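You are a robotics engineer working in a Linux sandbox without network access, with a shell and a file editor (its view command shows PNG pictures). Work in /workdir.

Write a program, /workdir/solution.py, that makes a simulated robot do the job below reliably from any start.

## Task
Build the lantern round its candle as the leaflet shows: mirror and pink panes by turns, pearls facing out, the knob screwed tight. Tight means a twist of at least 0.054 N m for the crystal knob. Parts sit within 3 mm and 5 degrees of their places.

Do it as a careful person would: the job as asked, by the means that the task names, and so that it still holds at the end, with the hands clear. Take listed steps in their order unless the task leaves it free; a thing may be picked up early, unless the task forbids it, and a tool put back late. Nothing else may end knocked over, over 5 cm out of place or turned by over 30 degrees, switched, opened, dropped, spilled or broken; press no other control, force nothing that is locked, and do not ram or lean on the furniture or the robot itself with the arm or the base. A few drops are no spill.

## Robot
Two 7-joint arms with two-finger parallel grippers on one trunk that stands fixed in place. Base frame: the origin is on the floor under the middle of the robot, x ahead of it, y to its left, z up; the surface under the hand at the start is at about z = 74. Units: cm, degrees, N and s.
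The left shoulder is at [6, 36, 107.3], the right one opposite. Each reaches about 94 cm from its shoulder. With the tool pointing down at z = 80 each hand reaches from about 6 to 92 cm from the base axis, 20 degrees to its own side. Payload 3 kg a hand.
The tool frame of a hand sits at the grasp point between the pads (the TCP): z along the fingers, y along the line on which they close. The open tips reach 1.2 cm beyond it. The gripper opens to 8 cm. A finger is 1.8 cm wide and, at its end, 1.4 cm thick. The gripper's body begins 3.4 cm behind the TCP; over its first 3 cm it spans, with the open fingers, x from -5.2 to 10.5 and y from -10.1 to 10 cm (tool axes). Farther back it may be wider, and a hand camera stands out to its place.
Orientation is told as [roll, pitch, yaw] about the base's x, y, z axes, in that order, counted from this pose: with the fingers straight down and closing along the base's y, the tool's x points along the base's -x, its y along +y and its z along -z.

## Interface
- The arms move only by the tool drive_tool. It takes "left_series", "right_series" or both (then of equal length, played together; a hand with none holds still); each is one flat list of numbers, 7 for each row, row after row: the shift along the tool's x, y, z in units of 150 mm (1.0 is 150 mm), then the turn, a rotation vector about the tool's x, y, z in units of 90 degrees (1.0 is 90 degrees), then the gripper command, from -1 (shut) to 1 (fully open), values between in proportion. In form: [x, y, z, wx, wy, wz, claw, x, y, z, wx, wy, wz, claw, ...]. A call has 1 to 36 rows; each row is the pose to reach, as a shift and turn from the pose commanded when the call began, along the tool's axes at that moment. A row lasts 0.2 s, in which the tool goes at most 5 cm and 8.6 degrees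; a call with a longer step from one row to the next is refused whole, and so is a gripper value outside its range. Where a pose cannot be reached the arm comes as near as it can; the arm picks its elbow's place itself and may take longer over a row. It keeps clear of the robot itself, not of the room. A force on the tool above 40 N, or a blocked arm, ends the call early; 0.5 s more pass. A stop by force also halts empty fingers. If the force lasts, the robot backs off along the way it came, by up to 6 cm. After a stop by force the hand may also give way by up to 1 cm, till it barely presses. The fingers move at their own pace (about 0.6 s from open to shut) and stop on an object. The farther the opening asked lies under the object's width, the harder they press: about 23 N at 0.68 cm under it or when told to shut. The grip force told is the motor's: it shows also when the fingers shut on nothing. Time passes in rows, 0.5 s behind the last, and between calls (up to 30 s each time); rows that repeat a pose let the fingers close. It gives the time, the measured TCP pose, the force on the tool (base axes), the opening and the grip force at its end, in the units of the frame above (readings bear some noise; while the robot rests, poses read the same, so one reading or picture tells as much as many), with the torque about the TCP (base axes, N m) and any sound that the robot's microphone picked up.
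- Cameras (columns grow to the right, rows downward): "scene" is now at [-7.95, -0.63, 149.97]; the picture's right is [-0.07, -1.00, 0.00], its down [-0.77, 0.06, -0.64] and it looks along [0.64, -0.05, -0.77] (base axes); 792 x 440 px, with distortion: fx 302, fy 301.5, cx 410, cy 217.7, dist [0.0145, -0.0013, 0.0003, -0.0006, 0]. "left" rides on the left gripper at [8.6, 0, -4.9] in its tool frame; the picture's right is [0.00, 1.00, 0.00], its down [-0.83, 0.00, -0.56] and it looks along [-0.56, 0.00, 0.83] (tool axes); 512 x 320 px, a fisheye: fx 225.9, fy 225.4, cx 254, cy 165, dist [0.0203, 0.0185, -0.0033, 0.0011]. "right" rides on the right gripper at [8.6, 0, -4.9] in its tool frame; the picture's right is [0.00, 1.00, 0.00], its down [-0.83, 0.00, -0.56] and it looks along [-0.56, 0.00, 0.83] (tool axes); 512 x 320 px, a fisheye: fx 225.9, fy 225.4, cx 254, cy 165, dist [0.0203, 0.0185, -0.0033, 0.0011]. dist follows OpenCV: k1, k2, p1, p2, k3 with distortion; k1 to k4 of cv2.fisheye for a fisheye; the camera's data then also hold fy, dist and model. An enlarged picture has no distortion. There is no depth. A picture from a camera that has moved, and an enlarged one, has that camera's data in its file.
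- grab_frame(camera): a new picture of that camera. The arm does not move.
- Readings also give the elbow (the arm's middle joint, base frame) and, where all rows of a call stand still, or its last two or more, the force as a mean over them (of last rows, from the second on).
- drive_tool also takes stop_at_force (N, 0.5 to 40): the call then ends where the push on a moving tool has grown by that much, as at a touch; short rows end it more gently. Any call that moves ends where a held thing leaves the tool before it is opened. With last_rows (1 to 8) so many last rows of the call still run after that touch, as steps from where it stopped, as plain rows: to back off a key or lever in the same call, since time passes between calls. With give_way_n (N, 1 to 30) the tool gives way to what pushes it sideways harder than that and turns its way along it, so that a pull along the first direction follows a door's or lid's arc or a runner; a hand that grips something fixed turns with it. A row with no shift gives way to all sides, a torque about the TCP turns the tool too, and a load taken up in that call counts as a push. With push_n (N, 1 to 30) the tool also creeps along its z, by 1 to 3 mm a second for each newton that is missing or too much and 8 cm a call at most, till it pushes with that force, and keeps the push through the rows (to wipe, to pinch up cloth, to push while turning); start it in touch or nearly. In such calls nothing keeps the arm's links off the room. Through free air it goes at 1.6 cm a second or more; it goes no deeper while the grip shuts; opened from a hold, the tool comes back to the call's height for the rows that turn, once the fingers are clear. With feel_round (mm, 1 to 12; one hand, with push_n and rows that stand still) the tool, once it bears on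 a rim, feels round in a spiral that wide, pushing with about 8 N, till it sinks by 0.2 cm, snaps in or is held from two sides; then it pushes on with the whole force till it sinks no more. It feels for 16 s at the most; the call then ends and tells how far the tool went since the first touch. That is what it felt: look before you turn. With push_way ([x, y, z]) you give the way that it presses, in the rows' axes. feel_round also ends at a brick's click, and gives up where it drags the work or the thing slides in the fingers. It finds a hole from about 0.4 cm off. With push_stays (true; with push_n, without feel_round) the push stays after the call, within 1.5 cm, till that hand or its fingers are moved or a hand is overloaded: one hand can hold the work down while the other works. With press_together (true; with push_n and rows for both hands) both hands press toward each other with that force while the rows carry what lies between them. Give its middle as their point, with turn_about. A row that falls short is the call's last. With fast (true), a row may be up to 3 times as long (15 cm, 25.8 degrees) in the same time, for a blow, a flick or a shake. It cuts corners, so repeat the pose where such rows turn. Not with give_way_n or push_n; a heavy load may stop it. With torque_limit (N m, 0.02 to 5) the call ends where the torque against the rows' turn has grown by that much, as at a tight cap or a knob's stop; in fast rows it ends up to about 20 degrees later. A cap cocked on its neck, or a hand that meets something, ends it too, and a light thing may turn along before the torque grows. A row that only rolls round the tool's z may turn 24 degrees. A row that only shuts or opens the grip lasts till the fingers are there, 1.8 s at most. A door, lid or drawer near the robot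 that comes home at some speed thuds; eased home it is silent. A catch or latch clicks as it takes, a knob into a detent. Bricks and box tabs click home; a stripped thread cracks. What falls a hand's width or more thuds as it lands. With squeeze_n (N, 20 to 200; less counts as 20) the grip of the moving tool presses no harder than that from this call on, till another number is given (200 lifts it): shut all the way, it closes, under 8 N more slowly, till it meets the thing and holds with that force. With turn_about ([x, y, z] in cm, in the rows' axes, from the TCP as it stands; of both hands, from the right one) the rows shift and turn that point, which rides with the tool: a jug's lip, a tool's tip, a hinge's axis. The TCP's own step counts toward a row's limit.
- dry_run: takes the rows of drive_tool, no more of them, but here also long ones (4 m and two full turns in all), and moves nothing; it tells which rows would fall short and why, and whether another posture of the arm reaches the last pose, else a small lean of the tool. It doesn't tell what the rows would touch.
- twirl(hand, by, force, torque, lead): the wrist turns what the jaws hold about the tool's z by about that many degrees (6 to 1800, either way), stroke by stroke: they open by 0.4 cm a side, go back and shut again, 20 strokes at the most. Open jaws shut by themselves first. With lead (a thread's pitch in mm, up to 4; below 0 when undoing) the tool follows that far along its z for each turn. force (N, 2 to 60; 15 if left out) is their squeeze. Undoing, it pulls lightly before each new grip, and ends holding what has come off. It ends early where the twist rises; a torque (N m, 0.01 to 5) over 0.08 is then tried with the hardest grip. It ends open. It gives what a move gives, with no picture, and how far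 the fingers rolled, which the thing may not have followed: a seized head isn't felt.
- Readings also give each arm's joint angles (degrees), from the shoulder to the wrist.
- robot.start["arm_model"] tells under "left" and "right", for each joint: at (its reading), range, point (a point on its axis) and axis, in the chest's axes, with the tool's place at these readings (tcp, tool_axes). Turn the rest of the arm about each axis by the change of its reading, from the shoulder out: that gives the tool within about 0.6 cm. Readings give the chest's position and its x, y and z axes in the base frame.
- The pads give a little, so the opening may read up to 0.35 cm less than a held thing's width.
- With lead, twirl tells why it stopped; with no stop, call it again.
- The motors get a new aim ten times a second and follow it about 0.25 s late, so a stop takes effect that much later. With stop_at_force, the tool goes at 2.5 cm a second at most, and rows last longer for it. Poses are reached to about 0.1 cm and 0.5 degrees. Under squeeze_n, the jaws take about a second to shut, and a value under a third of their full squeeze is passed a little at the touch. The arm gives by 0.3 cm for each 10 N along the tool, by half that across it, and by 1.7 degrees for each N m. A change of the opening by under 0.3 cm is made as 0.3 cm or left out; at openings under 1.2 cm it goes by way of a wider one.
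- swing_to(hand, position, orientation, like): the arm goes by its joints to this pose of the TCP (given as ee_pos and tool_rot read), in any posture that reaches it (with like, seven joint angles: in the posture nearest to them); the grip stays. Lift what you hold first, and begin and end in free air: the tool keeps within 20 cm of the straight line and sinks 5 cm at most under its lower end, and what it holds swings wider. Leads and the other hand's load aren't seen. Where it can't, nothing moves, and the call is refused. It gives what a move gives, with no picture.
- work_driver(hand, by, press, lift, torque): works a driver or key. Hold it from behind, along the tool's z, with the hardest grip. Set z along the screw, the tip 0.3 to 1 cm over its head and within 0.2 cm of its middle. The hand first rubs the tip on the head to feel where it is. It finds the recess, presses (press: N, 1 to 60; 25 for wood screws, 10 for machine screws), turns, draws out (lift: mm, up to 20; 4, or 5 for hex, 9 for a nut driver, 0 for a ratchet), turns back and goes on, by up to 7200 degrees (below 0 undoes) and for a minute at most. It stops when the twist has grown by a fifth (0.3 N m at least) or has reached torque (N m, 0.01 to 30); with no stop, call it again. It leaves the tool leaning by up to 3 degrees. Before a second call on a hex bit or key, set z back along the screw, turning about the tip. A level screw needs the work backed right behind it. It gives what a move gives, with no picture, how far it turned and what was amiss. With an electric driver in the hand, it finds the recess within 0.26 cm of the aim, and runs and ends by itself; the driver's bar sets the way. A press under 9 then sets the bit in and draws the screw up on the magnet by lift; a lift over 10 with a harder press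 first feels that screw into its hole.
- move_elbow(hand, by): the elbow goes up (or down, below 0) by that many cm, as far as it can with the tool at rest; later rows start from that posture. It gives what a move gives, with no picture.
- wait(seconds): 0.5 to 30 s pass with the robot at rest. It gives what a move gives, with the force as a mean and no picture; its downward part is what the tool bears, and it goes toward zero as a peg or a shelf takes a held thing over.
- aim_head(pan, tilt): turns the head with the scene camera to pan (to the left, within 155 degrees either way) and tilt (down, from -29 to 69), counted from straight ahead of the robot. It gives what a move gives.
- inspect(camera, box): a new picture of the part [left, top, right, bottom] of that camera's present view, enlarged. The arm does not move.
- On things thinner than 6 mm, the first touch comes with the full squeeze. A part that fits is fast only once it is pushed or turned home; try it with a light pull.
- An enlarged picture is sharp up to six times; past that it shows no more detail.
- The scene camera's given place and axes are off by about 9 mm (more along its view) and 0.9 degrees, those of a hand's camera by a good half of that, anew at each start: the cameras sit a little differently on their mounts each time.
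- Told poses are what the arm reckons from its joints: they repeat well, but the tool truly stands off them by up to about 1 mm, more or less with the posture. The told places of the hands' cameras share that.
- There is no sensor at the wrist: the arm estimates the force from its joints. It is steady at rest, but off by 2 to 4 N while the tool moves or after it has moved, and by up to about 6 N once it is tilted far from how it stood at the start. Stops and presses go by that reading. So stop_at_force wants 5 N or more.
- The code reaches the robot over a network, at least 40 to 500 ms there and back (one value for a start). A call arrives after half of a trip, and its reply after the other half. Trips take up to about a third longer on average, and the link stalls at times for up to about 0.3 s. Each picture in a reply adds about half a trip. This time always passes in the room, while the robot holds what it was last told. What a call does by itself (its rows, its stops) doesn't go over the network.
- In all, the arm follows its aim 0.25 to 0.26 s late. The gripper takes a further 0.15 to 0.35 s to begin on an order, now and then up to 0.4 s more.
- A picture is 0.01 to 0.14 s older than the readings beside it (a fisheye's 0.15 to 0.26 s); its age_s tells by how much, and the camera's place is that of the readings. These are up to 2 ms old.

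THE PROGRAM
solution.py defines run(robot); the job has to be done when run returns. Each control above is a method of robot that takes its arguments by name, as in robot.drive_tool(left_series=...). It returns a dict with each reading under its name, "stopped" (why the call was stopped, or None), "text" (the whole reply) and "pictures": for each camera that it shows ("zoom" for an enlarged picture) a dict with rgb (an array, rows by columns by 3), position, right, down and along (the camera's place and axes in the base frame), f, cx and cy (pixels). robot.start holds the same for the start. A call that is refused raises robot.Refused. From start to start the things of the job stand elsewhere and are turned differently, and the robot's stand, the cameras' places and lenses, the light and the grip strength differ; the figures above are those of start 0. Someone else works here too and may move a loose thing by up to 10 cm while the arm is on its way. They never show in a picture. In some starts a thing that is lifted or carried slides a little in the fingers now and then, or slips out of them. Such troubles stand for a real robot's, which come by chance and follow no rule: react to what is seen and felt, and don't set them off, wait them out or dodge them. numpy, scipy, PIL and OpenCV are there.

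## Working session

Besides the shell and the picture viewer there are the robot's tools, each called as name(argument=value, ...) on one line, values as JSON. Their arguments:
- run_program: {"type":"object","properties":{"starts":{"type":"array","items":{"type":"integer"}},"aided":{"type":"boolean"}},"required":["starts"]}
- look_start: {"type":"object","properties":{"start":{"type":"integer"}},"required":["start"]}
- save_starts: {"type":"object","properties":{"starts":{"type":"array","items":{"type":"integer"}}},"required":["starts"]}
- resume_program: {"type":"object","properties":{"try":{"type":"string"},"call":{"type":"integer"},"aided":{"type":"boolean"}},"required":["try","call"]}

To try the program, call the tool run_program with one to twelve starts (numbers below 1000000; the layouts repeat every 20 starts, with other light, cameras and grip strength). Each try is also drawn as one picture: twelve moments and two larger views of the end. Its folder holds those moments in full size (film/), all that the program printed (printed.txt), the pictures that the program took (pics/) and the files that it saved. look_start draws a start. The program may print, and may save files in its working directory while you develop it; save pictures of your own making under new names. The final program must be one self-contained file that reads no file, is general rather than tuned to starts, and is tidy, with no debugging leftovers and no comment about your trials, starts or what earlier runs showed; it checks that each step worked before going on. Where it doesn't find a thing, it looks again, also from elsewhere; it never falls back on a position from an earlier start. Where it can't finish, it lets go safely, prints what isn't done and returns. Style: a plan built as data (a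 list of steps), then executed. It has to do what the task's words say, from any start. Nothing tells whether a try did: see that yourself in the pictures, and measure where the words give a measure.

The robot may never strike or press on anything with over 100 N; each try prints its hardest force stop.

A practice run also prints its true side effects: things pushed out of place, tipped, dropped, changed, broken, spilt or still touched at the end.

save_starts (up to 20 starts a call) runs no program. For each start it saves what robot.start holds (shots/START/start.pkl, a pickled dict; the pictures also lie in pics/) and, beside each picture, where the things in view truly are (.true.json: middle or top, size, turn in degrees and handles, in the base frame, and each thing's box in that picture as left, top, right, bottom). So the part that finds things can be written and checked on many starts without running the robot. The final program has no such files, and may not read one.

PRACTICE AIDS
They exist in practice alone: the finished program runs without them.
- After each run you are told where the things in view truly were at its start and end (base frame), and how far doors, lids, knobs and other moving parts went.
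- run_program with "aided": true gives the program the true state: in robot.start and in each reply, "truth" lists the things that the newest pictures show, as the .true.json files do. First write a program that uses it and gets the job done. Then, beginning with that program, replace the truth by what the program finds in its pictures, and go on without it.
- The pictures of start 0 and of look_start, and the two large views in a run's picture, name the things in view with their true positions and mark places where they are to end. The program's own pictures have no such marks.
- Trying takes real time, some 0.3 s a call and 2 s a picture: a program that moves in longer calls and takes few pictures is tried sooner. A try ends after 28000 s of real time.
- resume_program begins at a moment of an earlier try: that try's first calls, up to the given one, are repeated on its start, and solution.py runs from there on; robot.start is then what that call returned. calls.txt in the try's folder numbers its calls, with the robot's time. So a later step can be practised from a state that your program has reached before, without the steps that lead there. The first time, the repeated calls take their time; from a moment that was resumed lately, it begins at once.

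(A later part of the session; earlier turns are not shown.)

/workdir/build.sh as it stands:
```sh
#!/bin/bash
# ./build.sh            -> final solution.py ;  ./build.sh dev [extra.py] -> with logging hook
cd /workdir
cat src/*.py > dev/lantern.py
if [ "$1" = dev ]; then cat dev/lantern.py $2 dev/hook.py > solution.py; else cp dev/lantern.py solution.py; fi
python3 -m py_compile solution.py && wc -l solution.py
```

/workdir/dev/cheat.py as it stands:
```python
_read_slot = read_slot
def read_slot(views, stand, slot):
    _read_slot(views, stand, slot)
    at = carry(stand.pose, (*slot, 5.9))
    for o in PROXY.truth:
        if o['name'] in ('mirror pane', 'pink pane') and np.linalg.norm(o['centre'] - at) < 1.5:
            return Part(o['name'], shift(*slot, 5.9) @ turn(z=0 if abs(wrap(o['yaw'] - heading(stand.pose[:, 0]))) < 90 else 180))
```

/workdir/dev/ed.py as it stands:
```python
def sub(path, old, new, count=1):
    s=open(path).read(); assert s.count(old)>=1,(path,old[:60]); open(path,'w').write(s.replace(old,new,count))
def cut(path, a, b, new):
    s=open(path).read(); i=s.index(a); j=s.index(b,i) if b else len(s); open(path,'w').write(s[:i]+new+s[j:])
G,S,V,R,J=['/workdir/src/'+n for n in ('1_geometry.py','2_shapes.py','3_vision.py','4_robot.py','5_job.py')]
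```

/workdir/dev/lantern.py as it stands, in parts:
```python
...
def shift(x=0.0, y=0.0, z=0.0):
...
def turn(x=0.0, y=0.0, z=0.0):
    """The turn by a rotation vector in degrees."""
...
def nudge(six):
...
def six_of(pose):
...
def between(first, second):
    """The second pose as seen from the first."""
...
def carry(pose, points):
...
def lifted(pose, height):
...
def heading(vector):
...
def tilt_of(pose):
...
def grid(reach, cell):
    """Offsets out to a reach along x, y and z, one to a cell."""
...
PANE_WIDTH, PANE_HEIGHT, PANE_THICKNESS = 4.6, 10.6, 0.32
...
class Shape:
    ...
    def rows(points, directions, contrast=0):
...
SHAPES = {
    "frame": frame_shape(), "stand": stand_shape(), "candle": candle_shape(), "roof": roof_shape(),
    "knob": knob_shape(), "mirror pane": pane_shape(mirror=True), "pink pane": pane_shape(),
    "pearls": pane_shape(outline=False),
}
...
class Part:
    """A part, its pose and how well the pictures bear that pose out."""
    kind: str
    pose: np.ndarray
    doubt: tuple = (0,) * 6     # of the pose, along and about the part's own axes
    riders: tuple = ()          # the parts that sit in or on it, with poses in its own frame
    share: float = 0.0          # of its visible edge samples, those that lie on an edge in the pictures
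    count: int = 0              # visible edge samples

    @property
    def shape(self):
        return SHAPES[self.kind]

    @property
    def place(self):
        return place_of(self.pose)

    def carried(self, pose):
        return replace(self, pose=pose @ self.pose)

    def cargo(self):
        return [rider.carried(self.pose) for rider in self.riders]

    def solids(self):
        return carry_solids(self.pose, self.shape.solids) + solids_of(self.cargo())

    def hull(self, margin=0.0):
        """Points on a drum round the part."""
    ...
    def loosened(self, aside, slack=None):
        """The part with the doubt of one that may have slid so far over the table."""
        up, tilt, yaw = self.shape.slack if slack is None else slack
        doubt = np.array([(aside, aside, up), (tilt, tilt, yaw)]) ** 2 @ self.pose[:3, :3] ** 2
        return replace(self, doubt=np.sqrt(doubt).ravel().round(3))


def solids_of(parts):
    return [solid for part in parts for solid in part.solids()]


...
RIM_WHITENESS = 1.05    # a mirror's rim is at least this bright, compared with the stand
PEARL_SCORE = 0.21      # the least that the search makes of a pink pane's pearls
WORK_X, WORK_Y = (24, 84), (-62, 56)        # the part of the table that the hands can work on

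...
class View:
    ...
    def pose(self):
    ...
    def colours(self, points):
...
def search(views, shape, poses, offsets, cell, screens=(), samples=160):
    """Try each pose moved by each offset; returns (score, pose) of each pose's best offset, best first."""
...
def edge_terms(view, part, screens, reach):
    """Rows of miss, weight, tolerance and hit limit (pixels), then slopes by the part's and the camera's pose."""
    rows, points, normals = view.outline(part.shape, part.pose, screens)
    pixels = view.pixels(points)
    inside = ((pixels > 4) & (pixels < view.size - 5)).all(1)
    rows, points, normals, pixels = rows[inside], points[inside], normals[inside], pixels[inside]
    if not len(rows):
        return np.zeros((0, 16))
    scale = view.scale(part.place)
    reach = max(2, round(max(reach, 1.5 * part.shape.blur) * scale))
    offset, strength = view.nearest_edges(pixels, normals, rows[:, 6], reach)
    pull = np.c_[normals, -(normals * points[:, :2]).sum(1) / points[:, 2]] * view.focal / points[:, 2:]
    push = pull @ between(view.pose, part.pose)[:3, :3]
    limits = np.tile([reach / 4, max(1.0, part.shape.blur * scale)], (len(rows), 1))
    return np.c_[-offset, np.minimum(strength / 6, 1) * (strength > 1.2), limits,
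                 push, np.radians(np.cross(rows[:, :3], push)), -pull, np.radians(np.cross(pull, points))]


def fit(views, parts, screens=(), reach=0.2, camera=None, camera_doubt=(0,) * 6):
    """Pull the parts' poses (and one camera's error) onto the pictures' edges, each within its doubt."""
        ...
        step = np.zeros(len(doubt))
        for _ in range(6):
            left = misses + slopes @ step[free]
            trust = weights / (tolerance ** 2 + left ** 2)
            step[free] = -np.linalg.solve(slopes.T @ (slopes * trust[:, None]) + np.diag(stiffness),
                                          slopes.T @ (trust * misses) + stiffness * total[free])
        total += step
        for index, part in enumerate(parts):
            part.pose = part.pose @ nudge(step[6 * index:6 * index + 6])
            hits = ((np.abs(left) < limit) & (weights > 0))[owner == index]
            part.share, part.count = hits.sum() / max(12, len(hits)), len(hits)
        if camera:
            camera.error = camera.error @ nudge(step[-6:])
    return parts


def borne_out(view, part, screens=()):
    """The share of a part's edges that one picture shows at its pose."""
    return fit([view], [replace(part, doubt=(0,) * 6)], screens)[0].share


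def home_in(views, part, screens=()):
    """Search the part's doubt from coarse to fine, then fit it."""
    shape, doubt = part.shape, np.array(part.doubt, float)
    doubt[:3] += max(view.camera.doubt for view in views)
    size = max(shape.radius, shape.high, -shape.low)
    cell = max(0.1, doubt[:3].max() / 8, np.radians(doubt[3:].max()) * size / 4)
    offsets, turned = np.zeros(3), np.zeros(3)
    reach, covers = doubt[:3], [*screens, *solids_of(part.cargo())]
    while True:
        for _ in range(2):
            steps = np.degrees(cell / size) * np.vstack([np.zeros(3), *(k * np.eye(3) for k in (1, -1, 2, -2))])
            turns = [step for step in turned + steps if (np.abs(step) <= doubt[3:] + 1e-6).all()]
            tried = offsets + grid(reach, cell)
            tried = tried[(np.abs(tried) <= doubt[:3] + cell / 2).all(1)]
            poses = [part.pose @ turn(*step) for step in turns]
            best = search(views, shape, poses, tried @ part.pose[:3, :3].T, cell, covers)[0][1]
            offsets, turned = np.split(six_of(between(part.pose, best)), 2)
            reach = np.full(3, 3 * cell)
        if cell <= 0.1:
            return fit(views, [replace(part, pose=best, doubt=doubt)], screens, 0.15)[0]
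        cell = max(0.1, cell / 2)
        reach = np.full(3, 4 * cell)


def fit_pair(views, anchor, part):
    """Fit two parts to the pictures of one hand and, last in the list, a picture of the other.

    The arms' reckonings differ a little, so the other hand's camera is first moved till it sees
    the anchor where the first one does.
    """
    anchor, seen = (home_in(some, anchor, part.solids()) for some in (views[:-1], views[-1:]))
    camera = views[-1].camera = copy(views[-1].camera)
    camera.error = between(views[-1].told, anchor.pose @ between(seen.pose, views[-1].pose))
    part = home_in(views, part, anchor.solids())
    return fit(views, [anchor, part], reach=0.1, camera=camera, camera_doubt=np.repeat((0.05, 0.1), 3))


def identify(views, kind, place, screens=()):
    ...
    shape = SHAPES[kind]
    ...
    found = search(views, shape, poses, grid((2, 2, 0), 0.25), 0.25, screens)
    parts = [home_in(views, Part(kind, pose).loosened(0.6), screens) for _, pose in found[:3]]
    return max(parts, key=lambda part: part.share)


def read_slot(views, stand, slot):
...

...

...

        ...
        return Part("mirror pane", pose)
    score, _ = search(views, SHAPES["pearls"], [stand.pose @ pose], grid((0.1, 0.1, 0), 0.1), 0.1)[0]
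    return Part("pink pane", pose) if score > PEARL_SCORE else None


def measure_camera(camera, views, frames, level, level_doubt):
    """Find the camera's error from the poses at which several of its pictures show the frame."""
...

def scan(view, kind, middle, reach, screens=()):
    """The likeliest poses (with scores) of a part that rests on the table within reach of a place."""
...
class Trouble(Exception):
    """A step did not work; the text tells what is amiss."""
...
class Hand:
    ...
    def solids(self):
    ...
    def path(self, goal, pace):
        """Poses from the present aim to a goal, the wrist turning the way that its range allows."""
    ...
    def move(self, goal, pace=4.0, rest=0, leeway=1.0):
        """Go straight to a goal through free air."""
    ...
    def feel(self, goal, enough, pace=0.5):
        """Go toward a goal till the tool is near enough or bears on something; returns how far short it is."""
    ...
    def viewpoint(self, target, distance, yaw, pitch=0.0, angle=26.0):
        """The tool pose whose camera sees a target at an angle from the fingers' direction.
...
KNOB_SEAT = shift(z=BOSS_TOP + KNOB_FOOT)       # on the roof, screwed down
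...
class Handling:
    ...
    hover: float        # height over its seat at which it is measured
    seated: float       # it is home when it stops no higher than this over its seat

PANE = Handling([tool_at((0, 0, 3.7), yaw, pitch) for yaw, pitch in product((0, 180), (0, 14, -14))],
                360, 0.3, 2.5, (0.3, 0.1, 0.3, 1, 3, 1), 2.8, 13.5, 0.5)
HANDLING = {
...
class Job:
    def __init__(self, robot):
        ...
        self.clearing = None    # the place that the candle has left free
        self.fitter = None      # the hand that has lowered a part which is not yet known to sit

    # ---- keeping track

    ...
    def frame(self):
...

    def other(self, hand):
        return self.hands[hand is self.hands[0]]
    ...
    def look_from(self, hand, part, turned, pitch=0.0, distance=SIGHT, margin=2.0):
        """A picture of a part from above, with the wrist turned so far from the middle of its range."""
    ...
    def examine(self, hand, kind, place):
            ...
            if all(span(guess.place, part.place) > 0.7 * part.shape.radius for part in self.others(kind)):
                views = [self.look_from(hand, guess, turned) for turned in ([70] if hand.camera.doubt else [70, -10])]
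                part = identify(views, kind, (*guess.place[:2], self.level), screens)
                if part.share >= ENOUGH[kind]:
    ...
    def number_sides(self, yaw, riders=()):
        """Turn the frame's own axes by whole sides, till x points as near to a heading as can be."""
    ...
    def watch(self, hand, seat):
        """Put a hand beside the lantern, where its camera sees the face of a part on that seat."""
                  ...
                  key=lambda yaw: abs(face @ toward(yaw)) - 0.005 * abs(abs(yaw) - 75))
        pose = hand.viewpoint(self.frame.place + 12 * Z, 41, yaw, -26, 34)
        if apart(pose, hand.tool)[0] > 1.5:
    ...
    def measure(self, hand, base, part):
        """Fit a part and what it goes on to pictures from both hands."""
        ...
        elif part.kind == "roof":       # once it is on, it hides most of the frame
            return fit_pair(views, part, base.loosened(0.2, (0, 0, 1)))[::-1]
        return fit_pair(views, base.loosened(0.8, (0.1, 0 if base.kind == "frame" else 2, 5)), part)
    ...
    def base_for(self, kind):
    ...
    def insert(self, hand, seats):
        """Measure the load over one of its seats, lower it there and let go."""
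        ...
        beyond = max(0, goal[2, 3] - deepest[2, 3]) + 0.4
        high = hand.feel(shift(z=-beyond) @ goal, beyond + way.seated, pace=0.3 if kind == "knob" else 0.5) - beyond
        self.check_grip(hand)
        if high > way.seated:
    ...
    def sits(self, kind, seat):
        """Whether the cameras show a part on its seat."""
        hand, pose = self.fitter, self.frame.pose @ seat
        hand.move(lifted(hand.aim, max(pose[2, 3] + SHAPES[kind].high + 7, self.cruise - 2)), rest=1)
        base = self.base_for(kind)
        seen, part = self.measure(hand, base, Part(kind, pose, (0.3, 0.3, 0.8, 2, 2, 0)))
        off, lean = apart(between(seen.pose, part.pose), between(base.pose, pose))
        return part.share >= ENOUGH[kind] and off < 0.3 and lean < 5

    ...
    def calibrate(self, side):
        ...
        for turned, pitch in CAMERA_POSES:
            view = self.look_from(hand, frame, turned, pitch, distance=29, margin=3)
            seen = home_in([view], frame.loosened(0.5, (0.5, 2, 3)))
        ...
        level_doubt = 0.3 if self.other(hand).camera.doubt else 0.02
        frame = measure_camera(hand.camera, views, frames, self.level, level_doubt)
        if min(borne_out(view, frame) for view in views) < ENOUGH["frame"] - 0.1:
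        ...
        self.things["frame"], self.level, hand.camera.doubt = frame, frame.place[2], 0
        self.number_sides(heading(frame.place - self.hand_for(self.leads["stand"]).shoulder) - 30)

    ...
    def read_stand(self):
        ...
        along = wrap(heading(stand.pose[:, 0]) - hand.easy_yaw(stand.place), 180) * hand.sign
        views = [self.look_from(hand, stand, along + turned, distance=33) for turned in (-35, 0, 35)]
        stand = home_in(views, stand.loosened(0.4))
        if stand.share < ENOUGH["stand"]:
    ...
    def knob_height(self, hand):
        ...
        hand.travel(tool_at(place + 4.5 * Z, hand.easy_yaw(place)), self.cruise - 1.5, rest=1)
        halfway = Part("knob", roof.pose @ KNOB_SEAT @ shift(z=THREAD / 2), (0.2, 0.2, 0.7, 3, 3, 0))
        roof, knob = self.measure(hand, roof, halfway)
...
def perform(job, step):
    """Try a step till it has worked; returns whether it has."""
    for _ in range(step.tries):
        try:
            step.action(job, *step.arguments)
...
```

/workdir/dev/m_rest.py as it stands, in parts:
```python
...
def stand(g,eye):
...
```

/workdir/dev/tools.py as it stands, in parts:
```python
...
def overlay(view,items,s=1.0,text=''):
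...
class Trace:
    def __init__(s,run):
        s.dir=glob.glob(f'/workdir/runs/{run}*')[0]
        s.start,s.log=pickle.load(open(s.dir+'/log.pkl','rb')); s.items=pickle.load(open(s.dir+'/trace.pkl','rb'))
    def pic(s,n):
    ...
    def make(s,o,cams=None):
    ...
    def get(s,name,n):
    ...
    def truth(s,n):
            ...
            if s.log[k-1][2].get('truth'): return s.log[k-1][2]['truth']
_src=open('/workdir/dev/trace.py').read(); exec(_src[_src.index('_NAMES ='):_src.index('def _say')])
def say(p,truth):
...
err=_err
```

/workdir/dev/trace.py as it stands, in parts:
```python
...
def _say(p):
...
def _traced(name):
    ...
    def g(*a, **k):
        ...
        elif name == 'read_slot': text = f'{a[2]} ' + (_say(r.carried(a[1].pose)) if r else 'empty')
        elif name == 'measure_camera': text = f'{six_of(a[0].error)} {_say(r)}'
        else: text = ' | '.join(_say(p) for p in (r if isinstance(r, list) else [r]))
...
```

View /tmp/m.png

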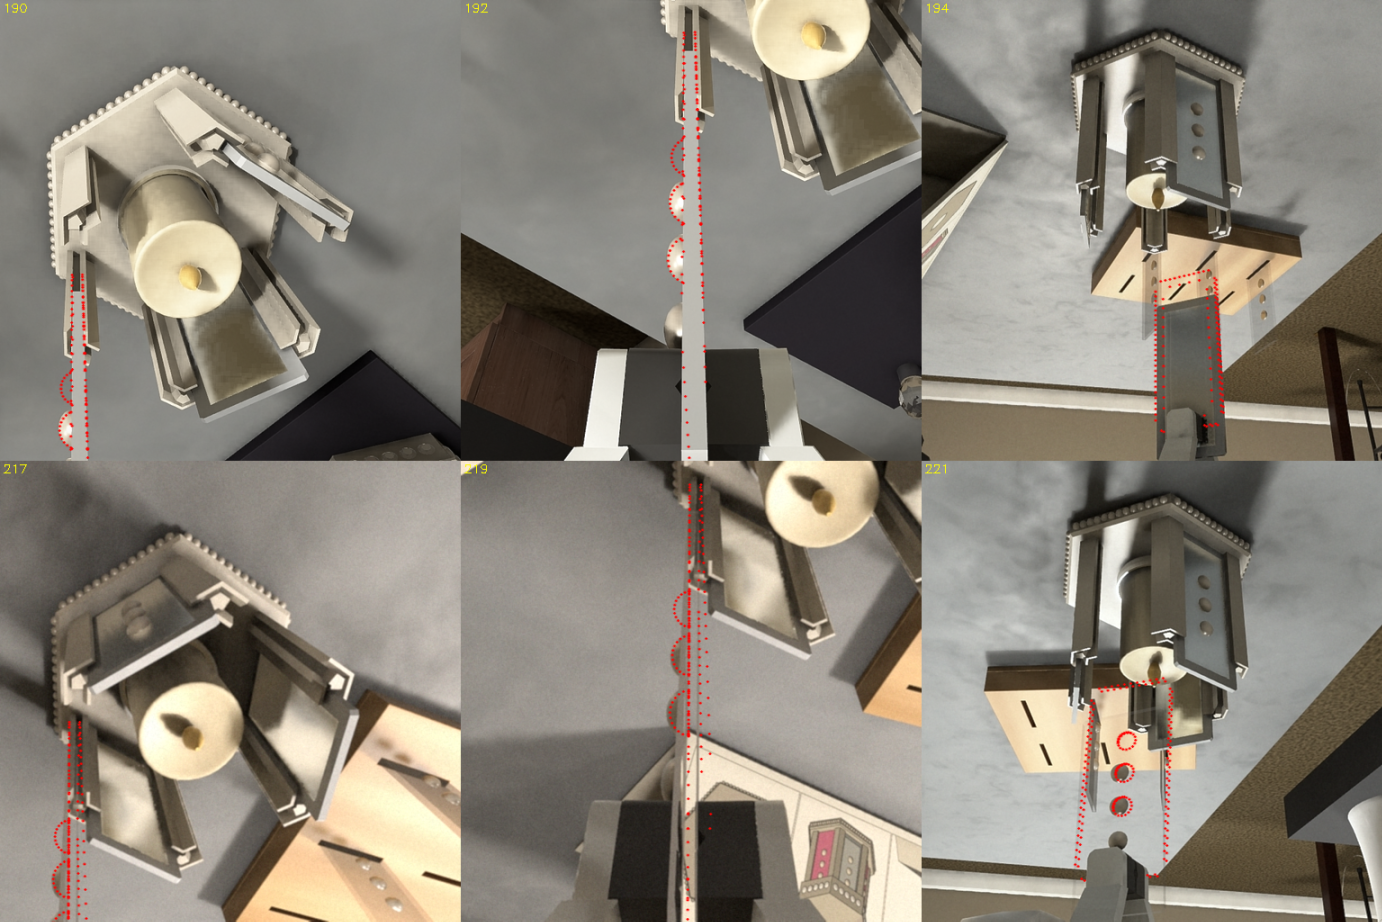

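```bash
cd /workdir && cat > /tmp/a.py <<'E'
import sys; sys.path.insert(0,'/workdir/dev')
from tools import *
ims=[]
T=Trace('014_start54'); (views,kind,place,screens),r=T.get('identify',344)
for v in views: ims.append(overlay(v,[(r.shape,r.pose)],1,f'{v.n}'))
for n in (348,351):
    (views,part,screens),r=T.get('home_in',n); print(part.doubt,say(part,T.truth(n)))
    ims.append(overlay(views[0],[(r.shape,r.pose)],1,f'{n}'))
T=Trace('014_start43'); (views,anchor,part),r=T.get('fit_pair',349); print([say(p,T.truth(349)) for p in r])
for v in views: ims.append(overlay(v,[(p.shape,p.pose) for p in r],1,f'{v.n}'))
T=Trace('014_start54');(views,anchor,part),r=T.get('fit_pair',365)
ims.append(overlay(views[1],[(p.shape,p.pose) for p in r],1,f'{views[1].n}'))
cv2.imwrite('/tmp/m.png',cv2.resize(np.vstack([np.hstack(ims[:4]),np.hstack(ims[4:])]),None,fx=.75,fy=.75,interpolation=cv2.INTER_AREA))
E
python3 /tmp/a.py; grep -h "identify.*knob\|home_in.*knob" runs/014_start*/out.txt
```

```text
[ 1.5  1.5  0.   0.   0.  12. ] knob 0.84/129 err 0.18 0.16 -0.47 yaw 0.0 tilt 0.0/0
[ 1.5  1.5  0.   0.   0.  12. ] knob 0.65/88 err 0.66 0.91 -0.47 yaw 0.0 tilt 0.0/0
['roof 0.87/635 err -0.04 0.07 0.13 yaw 0.0 tilt 0.2/0', 'frame 0.53/210 err 0.04 0.34 0.11 yaw 1.4 tilt 0.0/0']
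   [344] identify 1.0s: knob 0.87/188 err 0.12 0.13 0.18 yaw -0.6 tilt 80.0/80
   [348] home_in 0.3s: knob 0.95/84 err 0.44 0.27 0.53 yaw -0.4 tilt 80.0/80
   [351] home_in 0.3s: knob 0.94/84 err 0.50 0.26 0.58 yaw -0.3 tilt 80.0/80
   [373] identify 1.1s: knob 0.93/162 err 0.04 0.09 0.17 yaw 1.2 tilt 80.2/80
   [377] home_in 0.3s: knob 1.00/61 err -0.20 -0.16 0.32 yaw 0.4 tilt 80.3/80
   [397] identify 1.1s: knob 0.92/133 err -0.02 0.12 0.25 yaw 0.0 tilt 0.0/0
   [401] home_in 0.3s: knob 0.99/84 err -0.01 -0.03 0.25 yaw 0.0 tilt 0.0/0
   [360] identify 1.1s: knob 0.99/161 err 0.05 0.23 0.19 yaw 0.4 tilt 80.0/80
   [364] home_in 0.3s: knob 0.98/83 err -0.15 0.26 0.47 yaw 0.4 tilt 80.0/80
   [386] identify 1.1s: knob 0.95/162 err -0.05 0.21 0.13 yaw 1.0 tilt 80.1/80
   [390] home_in 0.3s: knob 0.98/62 err -0.30 0.08 0.28 yaw 0.2 tilt 80.1/80
   [410] identify 1.0s: knob 0.85/131 err -0.01 0.27 0.31 yaw 0.0 tilt 0.0/0
   [414] home_in 0.3s: knob 0.88/83 err -0.00 -0.02 0.31 yaw 0.0 tilt 0.0/0
   [366] identify 1.1s: knob 0.97/130 err -0.12 0.12 0.25 yaw 0.0 tilt 0.0/0
   [370] home_in 0.3s: knob 0.93/82 err -0.21 0.05 0.25 yaw 0.0 tilt 0.0/0
   [344] identify 1.1s: knob 0.93/134 err 0.05 -0.13 0.12 yaw 0.0 tilt 0.0/0
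   [348] home_in 0.3s: knob 0.98/82 err -0.01 -0.18 0.12 yaw 0.0 tilt 0.0/0
   [344] identify 1.2s: knob 0.84/129 err 0.18 0.16 -0.47 yaw 0.0 tilt 0.0/0
   [348] home_in 0.3s: knob 0.65/88 err 0.66 0.91 -0.47 yaw 0.0 tilt 0.0/0
   [351] home_in 0.3s: knob 0.80/85 err 0.62 0.86 -0.47 yaw 0.0 tilt 0.0/0
   [349] identify 1.2s: knob 0.87/133 err 0.05 0.04 0.36 yaw 0.0 tilt 0.0/0
   [353] home_in 0.3s: knob 0.98/83 err -0.01 -0.11 0.36 yaw 0.0 tilt 0.0/0
```

View /tmp/m.png

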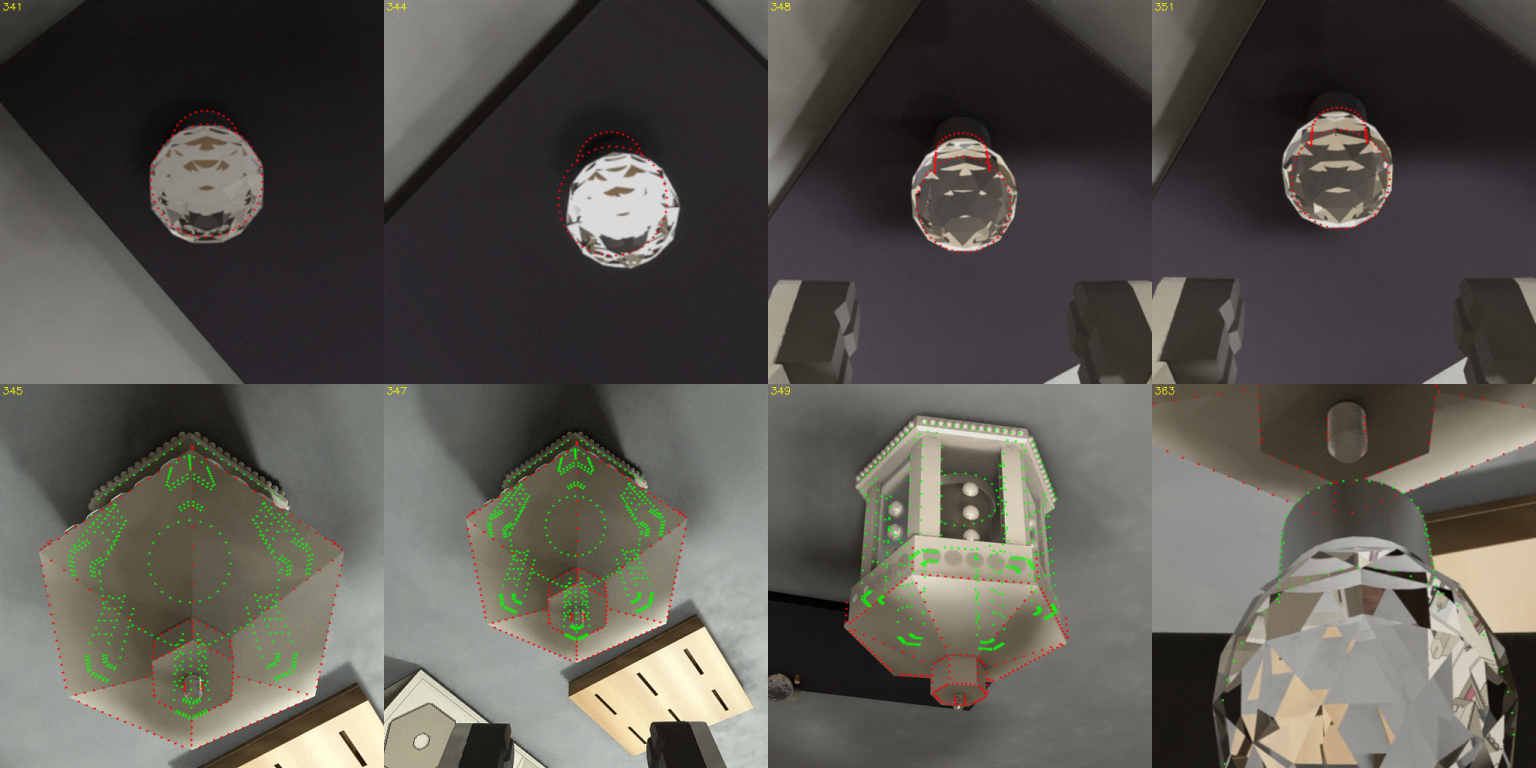

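```bash
cd /workdir && python3 - <<'E'
import sys; sys.path.insert(0,'dev')
from ed import *
# level axes for doubts
sub(S,'''    doubt: tuple = (0,) * 6     # of the pose, along and about the part's own axes
''','''    doubt: tuple = (0,) * 6     # of the pose, along and about the part's level axes
''')
sub(S,'''    def carried(self, pose):
        return replace(self, pose=pose @ self.pose)
''','''    @property
    def axes(self):
        """A level frame at the part, turned as the part is."""
        return shift(*self.place) @ turn(z=heading(self.pose[:, 0]))

    def carried(self, pose):
        return replace(self, pose=pose @ self.pose)

    def nudged(self, six):
        return self.carried(self.axes @ nudge(six) @ np.linalg.inv(self.axes))
''')
cut(S,'''        doubt = np.array([(aside, aside, up)''','''def solids_of''','''        return replace(self, doubt=(aside, aside, up, tilt, tilt, yaw))


''')
sub(V,'''    push = pull @ between(view.pose, part.pose)[:3, :3]
''','''    push = pull @ between(view.pose, part.axes)[:3, :3]
    arms = carry(between(part.axes, part.pose), rows[:, :3])
''')
sub(V,'''np.radians(np.cross(rows[:, :3], push))''','''np.radians(np.cross(arms, push))''')
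sub(V,'''            part.pose = part.pose @ nudge(step[6 * index:6 * index + 6])
''','''            part.pose = part.nudged(step[6 * index:6 * index + 6]).pose
''')
cut(V,'''def borne_out(''','''def fit_pair(''','''def home_in(views, part, screens=()):
    """Search the part's doubt from coarse to fine, then fit it."""
    shape, doubt = part.shape, np.add(part.doubt, max(view.camera.doubt for view in views))
    size = max(shape.radius, shape.high, -shape.low)
    cell = max(0.1, doubt[:3].max() / 8, np.radians(doubt[3:].max()) * size / 4)
    offsets, turned = np.zeros(3), np.zeros(3)
    reach, covers = doubt[:3], [*screens, *solids_of(part.cargo())]
    while True:
        for _ in range(2):
            steps = np.degrees(cell / size) * np.vstack([np.zeros(3), *(k * np.eye(3) for k in (1, -1, 2, -2))])
            turns = [step for step in turned + steps if (np.abs(step) <= doubt[3:] + 1e-6).all()]
            tried = offsets + grid(reach, cell)
            tried = tried[(np.abs(tried) <= doubt[:3] + cell / 2).all(1)]
            poses = [part.nudged((0, 0, 0, *step)).pose for step in turns]
            best = search(views, shape, poses, tried @ part.axes[:3, :3].T, cell, covers)[0][1]
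            offsets, turned = np.split(six_of(between(part.axes, best @ between(part.pose, part.axes))), 2)
            reach = np.full(3, 3 * cell)
        if cell <= 0.1:
            return fit(views, [replace(part, pose=best, doubt=doubt)], screens, 0.15)[0]
        cell = max(0.1, cell / 2)
        reach = np.full(3, 4 * cell)


''')
sub(V,'''    """Fit two parts to the pictures of one hand and, last in the list, a picture of the other.
''','''    """Fit two parts to one hand's pictures of each and the other hand's picture of both.
''')
sub(V,'''    part = home_in(views, part, anchor.solids())''','''    part = home_in(views[1:], part, anchor.solids())''')
cut(V,'''def measure_camera(''','''def scan(''','''def measure_camera(views, frames, level, level_doubt):
    """From the poses at which one camera's pictures show the frame: the camera's error, the frame's
    pose, and how far the pictures disagree on it (in multiples of what the arm's reckoning explains)."""
    seen = [between(view.pose, frame.pose) for view, frame in zip(views, frames)]
    start = shift(*frames[0].place[:2], level) @ turn(z=heading(frames[0].pose[:, 0]))

    def standing(guess):
        return start @ shift(*guess[6:9]) @ turn(z=guess[9])

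    def misses(guess):
        poses = [view.told @ nudge(guess[:6]) @ pose for view, pose in zip(views, seen)]
        offsets = [six_of(between(standing(guess), pose)) / (0.05, 0.05, 0.05, 0.2, 0.2, 0.1) for pose in poses]
        return np.r_[np.ravel(offsets), guess[:6], guess[8] / level_doubt]

    best = least_squares(misses, np.zeros(10), loss="soft_l1")
    return nudge(best.x[:6]), standing(best.x), np.abs(best.fun[:-7]).max()


''')
cut(J,'''        frame = measure_camera(''','''        self.number_sides(heading(frame.place - self.hand_for''','''        error, pose, discord = measure_camera(views, frames, self.level, level_doubt)
        if discord > 4:
            raise Trouble("the pictures of the frame disagree")
        hand.camera.error, hand.camera.doubt, self.level = error, 0, pose[2, 3]
        self.things["frame"] = replace(frame, pose=pose)
''')
sub(J,'''            return fit_pair(views, part, base.loosened(0.2, (0, 0, 1)))[::-1]''','''            return base, home_in(views[:-1], part)''')
s=open('dev/trace.py').read()
s=s.replace("""text = f'{six_of(a[0].error)} {_say(r)}'""","""text = f'{six_of(r[0])} {_say(Part("frame", r[1]))} discord {r[2]:.1f}'""")
open('dev/trace.py','w').write(s)
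E
./build.sh dev dev/trace.py
cat > /tmp/a.py <<'E'
import sys; sys.path.insert(0,'/workdir/dev')
from tools import *
T=Trace('014_start54'); (views,kind,place,screens),r=T.get('identify',344); tr=T.truth(344)
shape=SHAPES[kind]
found=search(views,shape,[shift(*place)@rest for rest in shape.rests],grid((2,2,0),.25),.25,screens)
for i,(s,p) in enumerate(found):
    if i<4 or tilt_of(p)<5: print(i,round(s,3),say(Part(kind,p),tr),'->',say(home_in(views,Part(kind,p).loosened(.6),screens),tr))
E
python3 /tmp/a.py
```

```text
1464 solution.py
0 0.416 knob 0.00/0 err 0.00 0.39 0.17 yaw 0.0 tilt 0.0/0 -> knob 0.79/129 err -0.04 0.24 0.30 yaw 0.0 tilt 0.0/0
1 0.288 knob 0.00/0 err 0.25 0.14 -0.83 yaw 0.0 tilt 0.0/0 -> knob 0.84/129 err 0.18 0.16 -0.47 yaw 0.0 tilt 0.0/0
2 0.207 knob 0.00/0 err 0.49 0.31 -0.47 yaw 0.0 tilt 80.0/0 -> knob 0.49/163 err 0.34 0.87 -0.09 yaw 0.0 tilt 80.0/0
3 0.203 knob 0.00/0 err 0.59 -0.20 -0.47 yaw 0.0 tilt 80.0/0 -> knob 0.47/161 err 0.49 -0.24 -0.09 yaw 0.0 tilt 80.0/0
```

```bash
cd /workdir && python3 - <<'E'
import sys; sys.path.insert(0,'dev')
from ed import *
sub(V,'''    parts = [home_in(views, Part(kind, pose).loosened(0.6), screens) for _, pose in found[:3]]
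    return max(parts, key=lambda part: part.share)
''','''    parts = [home_in(views, Part(kind, pose).loosened(0.6), screens) for _, pose in found[:3]]
    return max(parts, key=lambda part: search(views, shape, [part.pose], np.zeros((1, 3)), 0.1, screens)[0][0])
''')
E
./build.sh dev dev/trace.py
cat > dev/replay.py <<'E'
"""Replay stored vision calls with the present code: python3 dev/replay.py RUNPREFIX fn[,fn] [kind]"""
import sys,os; sys.path.insert(0,'/workdir/dev')
from tools import *
import lantern, collections
from multiprocessing import Pool
pre,fns=sys.argv[1].split(','),sys.argv[2].split(','); kinds=sys.argv[3].split(',') if len(sys.argv)>3 else None
def one(d):
    T=Trace(os.path.basename(d)); out=[]
    for f,n,a,r in T.items:
        if f not in fns: continue
        kind=a[1] if f=='identify' else a[2]['kind'] if f=='fit_pair' else a[1]['kind']
        if kinds and not any(k in kind for k in kinds): continue
        args=T.make(a); tr=T.truth(n)
        if f=='home_in' and kind=='knob' and tilt_of(args[1].pose)>45 and d.split('/')[-1][:3]=='014': args=(args[0],args[1].loosened(1.5,(0,0,12)),args[2])
        res=getattr(lantern,f)(*args)
        if f=='fit_pair':
            ea,ep=(err(p,tr) for p in res)
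            if ea is None or ep is None: continue
            e=ep[0]-ea[0]; p=res[1]
        else:
            p=res; ep=err(p,tr)
            if ep is None: continue
            e=ep[0]
        out.append(((f,kind),(p.share,np.hypot(*e[:2]),abs(e[2]),abs(ep[2]-ep[3])),f'{os.path.basename(d).replace("_start","/")}:{n}'))
    return out
with Pool(2) as P: R=sum(P.map(one,sorted(d for p in pre for d in glob.glob(f'/workdir/runs/{p}*') if os.path.exists(d+'/trace.pkl'))),[])
S=collections.defaultdict(list)
for k,v,w in R: S[k].append((v,w))
for k,v in sorted(S.items()):
    A=np.array([r[0] for r in v]); w=lambda i,s:v[int(np.argmax(s*A[:,i]))][1]
    print(f'{" ".join(k):22s} n{len(v):3d} share {A[:,0].min():.2f} ({w(0,-1)}) xy {np.median(A[:,1]):.2f}/{A[:,1].max():.2f} ({w(1,1)}) z {np.median(A[:,2]):.2f}/{A[:,2].max():.2f} ({w(2,1)}) n>0.6: {(A[:,2]>.6).sum()} tilt {np.median(A[:,3]):.1f}/{A[:,3].max():.1f}')
E
time python3 dev/replay.py 014 identify,home_in,fit_pair
```

```text
1464 solution.py
fit_pair candle        n 14 share 0.77 (014/54:96) xy 0.07/0.11 (014/44:84) z 0.06/0.13 (014/42:85) n>0.6: 0 tilt 0.3/0.7
fit_pair frame         n  6 share 0.53 (014/43:349) xy 0.06/0.28 (014/43:349) z 0.05/0.08 (014/51:334) n>0.6: 0 tilt 0.0/0.0
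fit_pair knob          n 41 share 0.89 (014/54:365) xy 0.04/0.12 (014/54:365) z 0.08/0.11 (014/54:402) n>0.6: 0 tilt 2.3/10.0
fit_pair mirror pane   n 42 share 0.70 (014/42:204) xy 0.07/0.17 (014/45:207) z 0.01/0.06 (014/51:193) n>0.6: 0 tilt 0.3/1.2
fit_pair pink pane     n 42 share 0.58 (014/54:295) xy 0.06/0.16 (014/51:234) z 0.02/1.80 (014/51:223) n>0.6: 1 tilt 0.4/1.3
fit_pair roof          n  6 share 0.79 (014/54:324) xy 0.08/0.11 (014/45:345) z 0.01/0.06 (014/42:323) n>0.6: 0 tilt 0.3/0.7
home_in candle         n  7 share 0.80 (014/45:69) xy 0.12/0.18 (014/56:70) z 0.16/0.23 (014/56:70) n>0.6: 0 tilt 0.0/0.0
home_in frame          n 95 share 0.64 (014/45:48) xy 0.49/1.21 (014/56:51) z 0.39/1.29 (014/54:28) n>0.6: 32 tilt 0.3/1.1
home_in knob           n 12 share 0.65 (014/54:348) xy 0.16/1.13 (014/54:348) z 0.25/0.53 (014/42:351) n>0.6: 0 tilt 0.0/0.2
home_in roof           n  6 share 0.83 (014/54:311) xy 0.16/0.22 (014/51:310) z 0.14/0.20 (014/56:314) n>0.6: 0 tilt 0.2/0.5
home_in stand          n 54 share 0.81 (014/44:116) xy 0.10/0.29 (014/56:121) z 0.05/0.07 (014/43:136) n>0.6: 0 tilt 0.0/0.0
identify candle        n  7 share 0.78 (014/51:65) xy 0.15/0.23 (014/54:65) z 0.16/0.23 (014/56:66) n>0.6: 0 tilt 0.0/0.0
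identify frame         n 19 share 0.82 (014/45:38) xy 0.51/1.19 (014/56:39) z 0.35/1.15 (014/54:14) n>0.6: 8 tilt 0.3/1.1
identify knob          n 10 share 0.79 (014/54:344) xy 0.17/0.27 (014/43:410) z 0.22/0.36 (014/56:349) n>0.6: 0 tilt 0.0/0.0
identify roof          n  6 share 0.82 (014/54:307) xy 0.19/0.24 (014/54:307) z 0.14/0.20 (014/56:309) n>0.6: 0 tilt 0.3/0.5
identify stand         n 13 share 0.80 (014/42:107) xy 0.11/0.17 (014/45:107) z 0.03/0.07 (014/56:107) n>0.6: 0 tilt 0.0/0.0
real	3m15.668s
user	6m4.754s
sys	0m3.510s
```

```bash
cd /workdir && python3 - <<'E'
import sys; sys.path.insert(0,'dev')
from ed import *
sub(V,'''PEARL_SCORE = 0.21      # the least that the search makes of a pink pane's pearls
''','''GLASS_SHADE = 0.93      # pink glass lets through less than this share of the light
''')
cut(V,'''    score, _ = search(views, SHAPES["pearls"]''','''def measure_camera(''','''    inside, outside = (carry(stand.pose @ pose, list(product((-x, x), [0], np.linspace(-2.5, 5, 12))))
                       for x in (PANE_WIDTH / 2 - 0.4, PANE_WIDTH / 2 + 0.4))
    shade = min(np.median(view.colours(inside).mean(1) / (view.colours(outside).mean(1) + 0.1)) for view in views)
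    return Part("pink pane", pose) if shade < GLASS_SHADE else None


''')
sub(J,'''        views = [self.look_from(hand, stand, along + turned, distance=33) for turned in (-35, 0, 35)]
''','''        turns = np.clip(along + np.array([75, 0, -75]) + self.variation, -145, 145)
        views = [self.look_from(hand, stand, turned, -8, distance=34) for turned in turns]
''')
sub(J,'''        self.fitter = None      # the hand that has lowered a part which is not yet known to sit
''','''        self.fitter = None      # the hand that has lowered a part which is not yet known to sit
        self.setbacks = 0       # how often the present step has failed
''')
sub(J,'''    def other(self, hand):''','''    @property
    def variation(self):
        """A turn of the usual viewpoints, so that each new try looks from elsewhere."""
        return (0, 14, -14)[self.setbacks % 3]

    def other(self, hand):''')
sub(J,'''        pose = hand.viewpoint(self.frame.place + 12 * Z, 41, yaw, -26, 34)''','''        pose = hand.viewpoint(self.frame.place + 12 * Z, 41, yaw + self.variation, -26, 34)''')
sub(J,'''        hand, pose = self.fitter, self.frame.pose @ seat
        hand.move(lifted(hand.aim, max(pose[2, 3] + SHAPES[kind].high + 7, self.cruise - 2)), rest=1)
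        base = self.base_for(kind)
        seen, part = self.measure(hand, base, Part(kind, pose, (0.3, 0.3, 0.8, 2, 2, 0)))
''','''        hand, pose = self.fitter, self.frame.pose @ seat
        hand.move(lifted(hand.aim, max(pose[2, 3] + SHAPES[kind].high + 7, self.cruise - 2)), rest=1)
        self.watch(self.other(hand), seat)
        base, tilt = self.base_for(kind), 0 if kind == "knob" else 2
        seen, part = self.measure(hand, base, Part(kind, pose, (0.3, 0.3, 0.8, tilt, tilt, 0)))
''')
sub(J,'''(0.2, 0.2, 0.7, 3, 3, 0))''','''(0.2, 0.2, 0.7, 0, 0, 0))''')
sub(J,'''        halfway = Part(''','''        self.watch(self.other(hand), KNOB_SEAT)
        halfway = Part(''')
sub(J,'''        high = hand.feel(shift(z=-beyond) @ goal, beyond + way.seated, pace=0.3 if kind == "knob" else 0.5) - beyond
''','''        high = hand.feel(shift(z=-beyond) @ goal, beyond + 0.2, pace=0.3 if kind == "knob" else 0.5) - beyond
''')
sub(J,'''    seated: float       # it is home when it stops no higher than this over its seat''','''    seated: float       # it is safe to let go when it stops no higher than this over its seat''')
sub(J,'''2.8, 13.5, 0.5)''','''2.8, 13.5, 2.2)''')
sub(J,'''    for _ in range(step.tries):
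        try:''','''    for job.setbacks in range(step.tries):
        try:''')
sub(J,'''            view = self.look_from(hand, frame, turned, pitch, distance=29, margin=3)''','''            view = self.look_from(hand, frame, turned + self.variation, pitch, distance=29, margin=3)''')
sub(J,'''                views = [self.look_from(hand, guess, turned) for turned in ([70] if hand.camera.doubt else [70, -10])]
''','''                turns = [70] if hand.camera.doubt else [70, -20]
                views = [self.look_from(hand, guess, turned + self.variation) for turned in turns]
''')
E
cat dev/trace.py dev/cheat.py > /tmp/x.py; ./build.sh dev /tmp/x.py; (timeout 500 python3 dev/mock.py 3 2:slip 5:slide > /tmp/m14.log 2>&1) & (timeout 500 python3 dev/mock.py 9 3:frame > /tmp/m16.log 2>&1); wait; grep -v '^   \[' /tmp/mock3/out.txt /tmp/mock9/out.txt | grep -v Done; ./build.sh dev dev/trace.py
```

```text
1483 solution.py
/tmp/mock3/out.txt:  slide a mirror pane into side 1: the left hand did not get to [63. 33. 87.]: the held thing left the tool
/tmp/mock3/out.txt:  the mirror pane is not held as it should be
/tmp/mock3/out.txt:candle [ -0.    -0.     1.2   -0.     0.   112.98]
/tmp/mock3/out.txt:roof [-0.    0.   12.   -0.   -0.02 60.01]
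/tmp/mock3/out.txt:knob [ -0.01  -0.    18.35   0.     0.   115.  ]
/tmp/mock3/out.txt:mirror pane [ 0.   -4.8   6.5   0.    0.02  0.01]
/tmp/mock3/out.txt:pink pane [ 4.15 -2.4   6.5  -0.   -0.02 59.96]
/tmp/mock3/out.txt:mirror pane [  4.16   2.4    6.5    0.01   0.   120.01]
/tmp/mock3/out.txt:pink pane [ -4.15  -2.41   6.5    0.07   0.12 -60.03]
/tmp/mock3/out.txt:mirror pane [  -4.16    2.4     6.5    -0.02   -0.01 -119.97]
/tmp/mock3/out.txt:pink pane [  0.     4.8    6.5   -0.02  -0.01 179.96]
/tmp/mock9/out.txt:  slide a mirror pane into side 5: the frame is no longer where it was
/tmp/mock9/out.txt:candle [  -0.      0.      1.2     0.02    0.02 -147.91]
/tmp/mock9/out.txt:roof [-0.   -0.   12.    0.   -0.01 59.98]
/tmp/mock9/out.txt:knob [-0.    0.   18.35  0.    0.   21.  ]
/tmp/mock9/out.txt:mirror pane [  -4.16    2.4     6.5     0.      0.02 -119.97]
/tmp/mock9/out.txt:pink pane [ -4.16  -2.4    6.5    0.01  -0.   -60.  ]
/tmp/mock9/out.txt:mirror pane [ 0.   -4.8   6.5  -0.01  0.04 -0.01]
/tmp/mock9/out.txt:pink pane [ -0.     4.8    6.5    0.04   0.02 180.  ]
/tmp/mock9/out.txt:mirror pane [  4.16   2.4    6.5   -0.02   0.03 120.06]
/tmp/mock9/out.txt:pink pane [ 4.16 -2.4   6.5  -0.    0.02 60.  ]
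1476 solution.py
```

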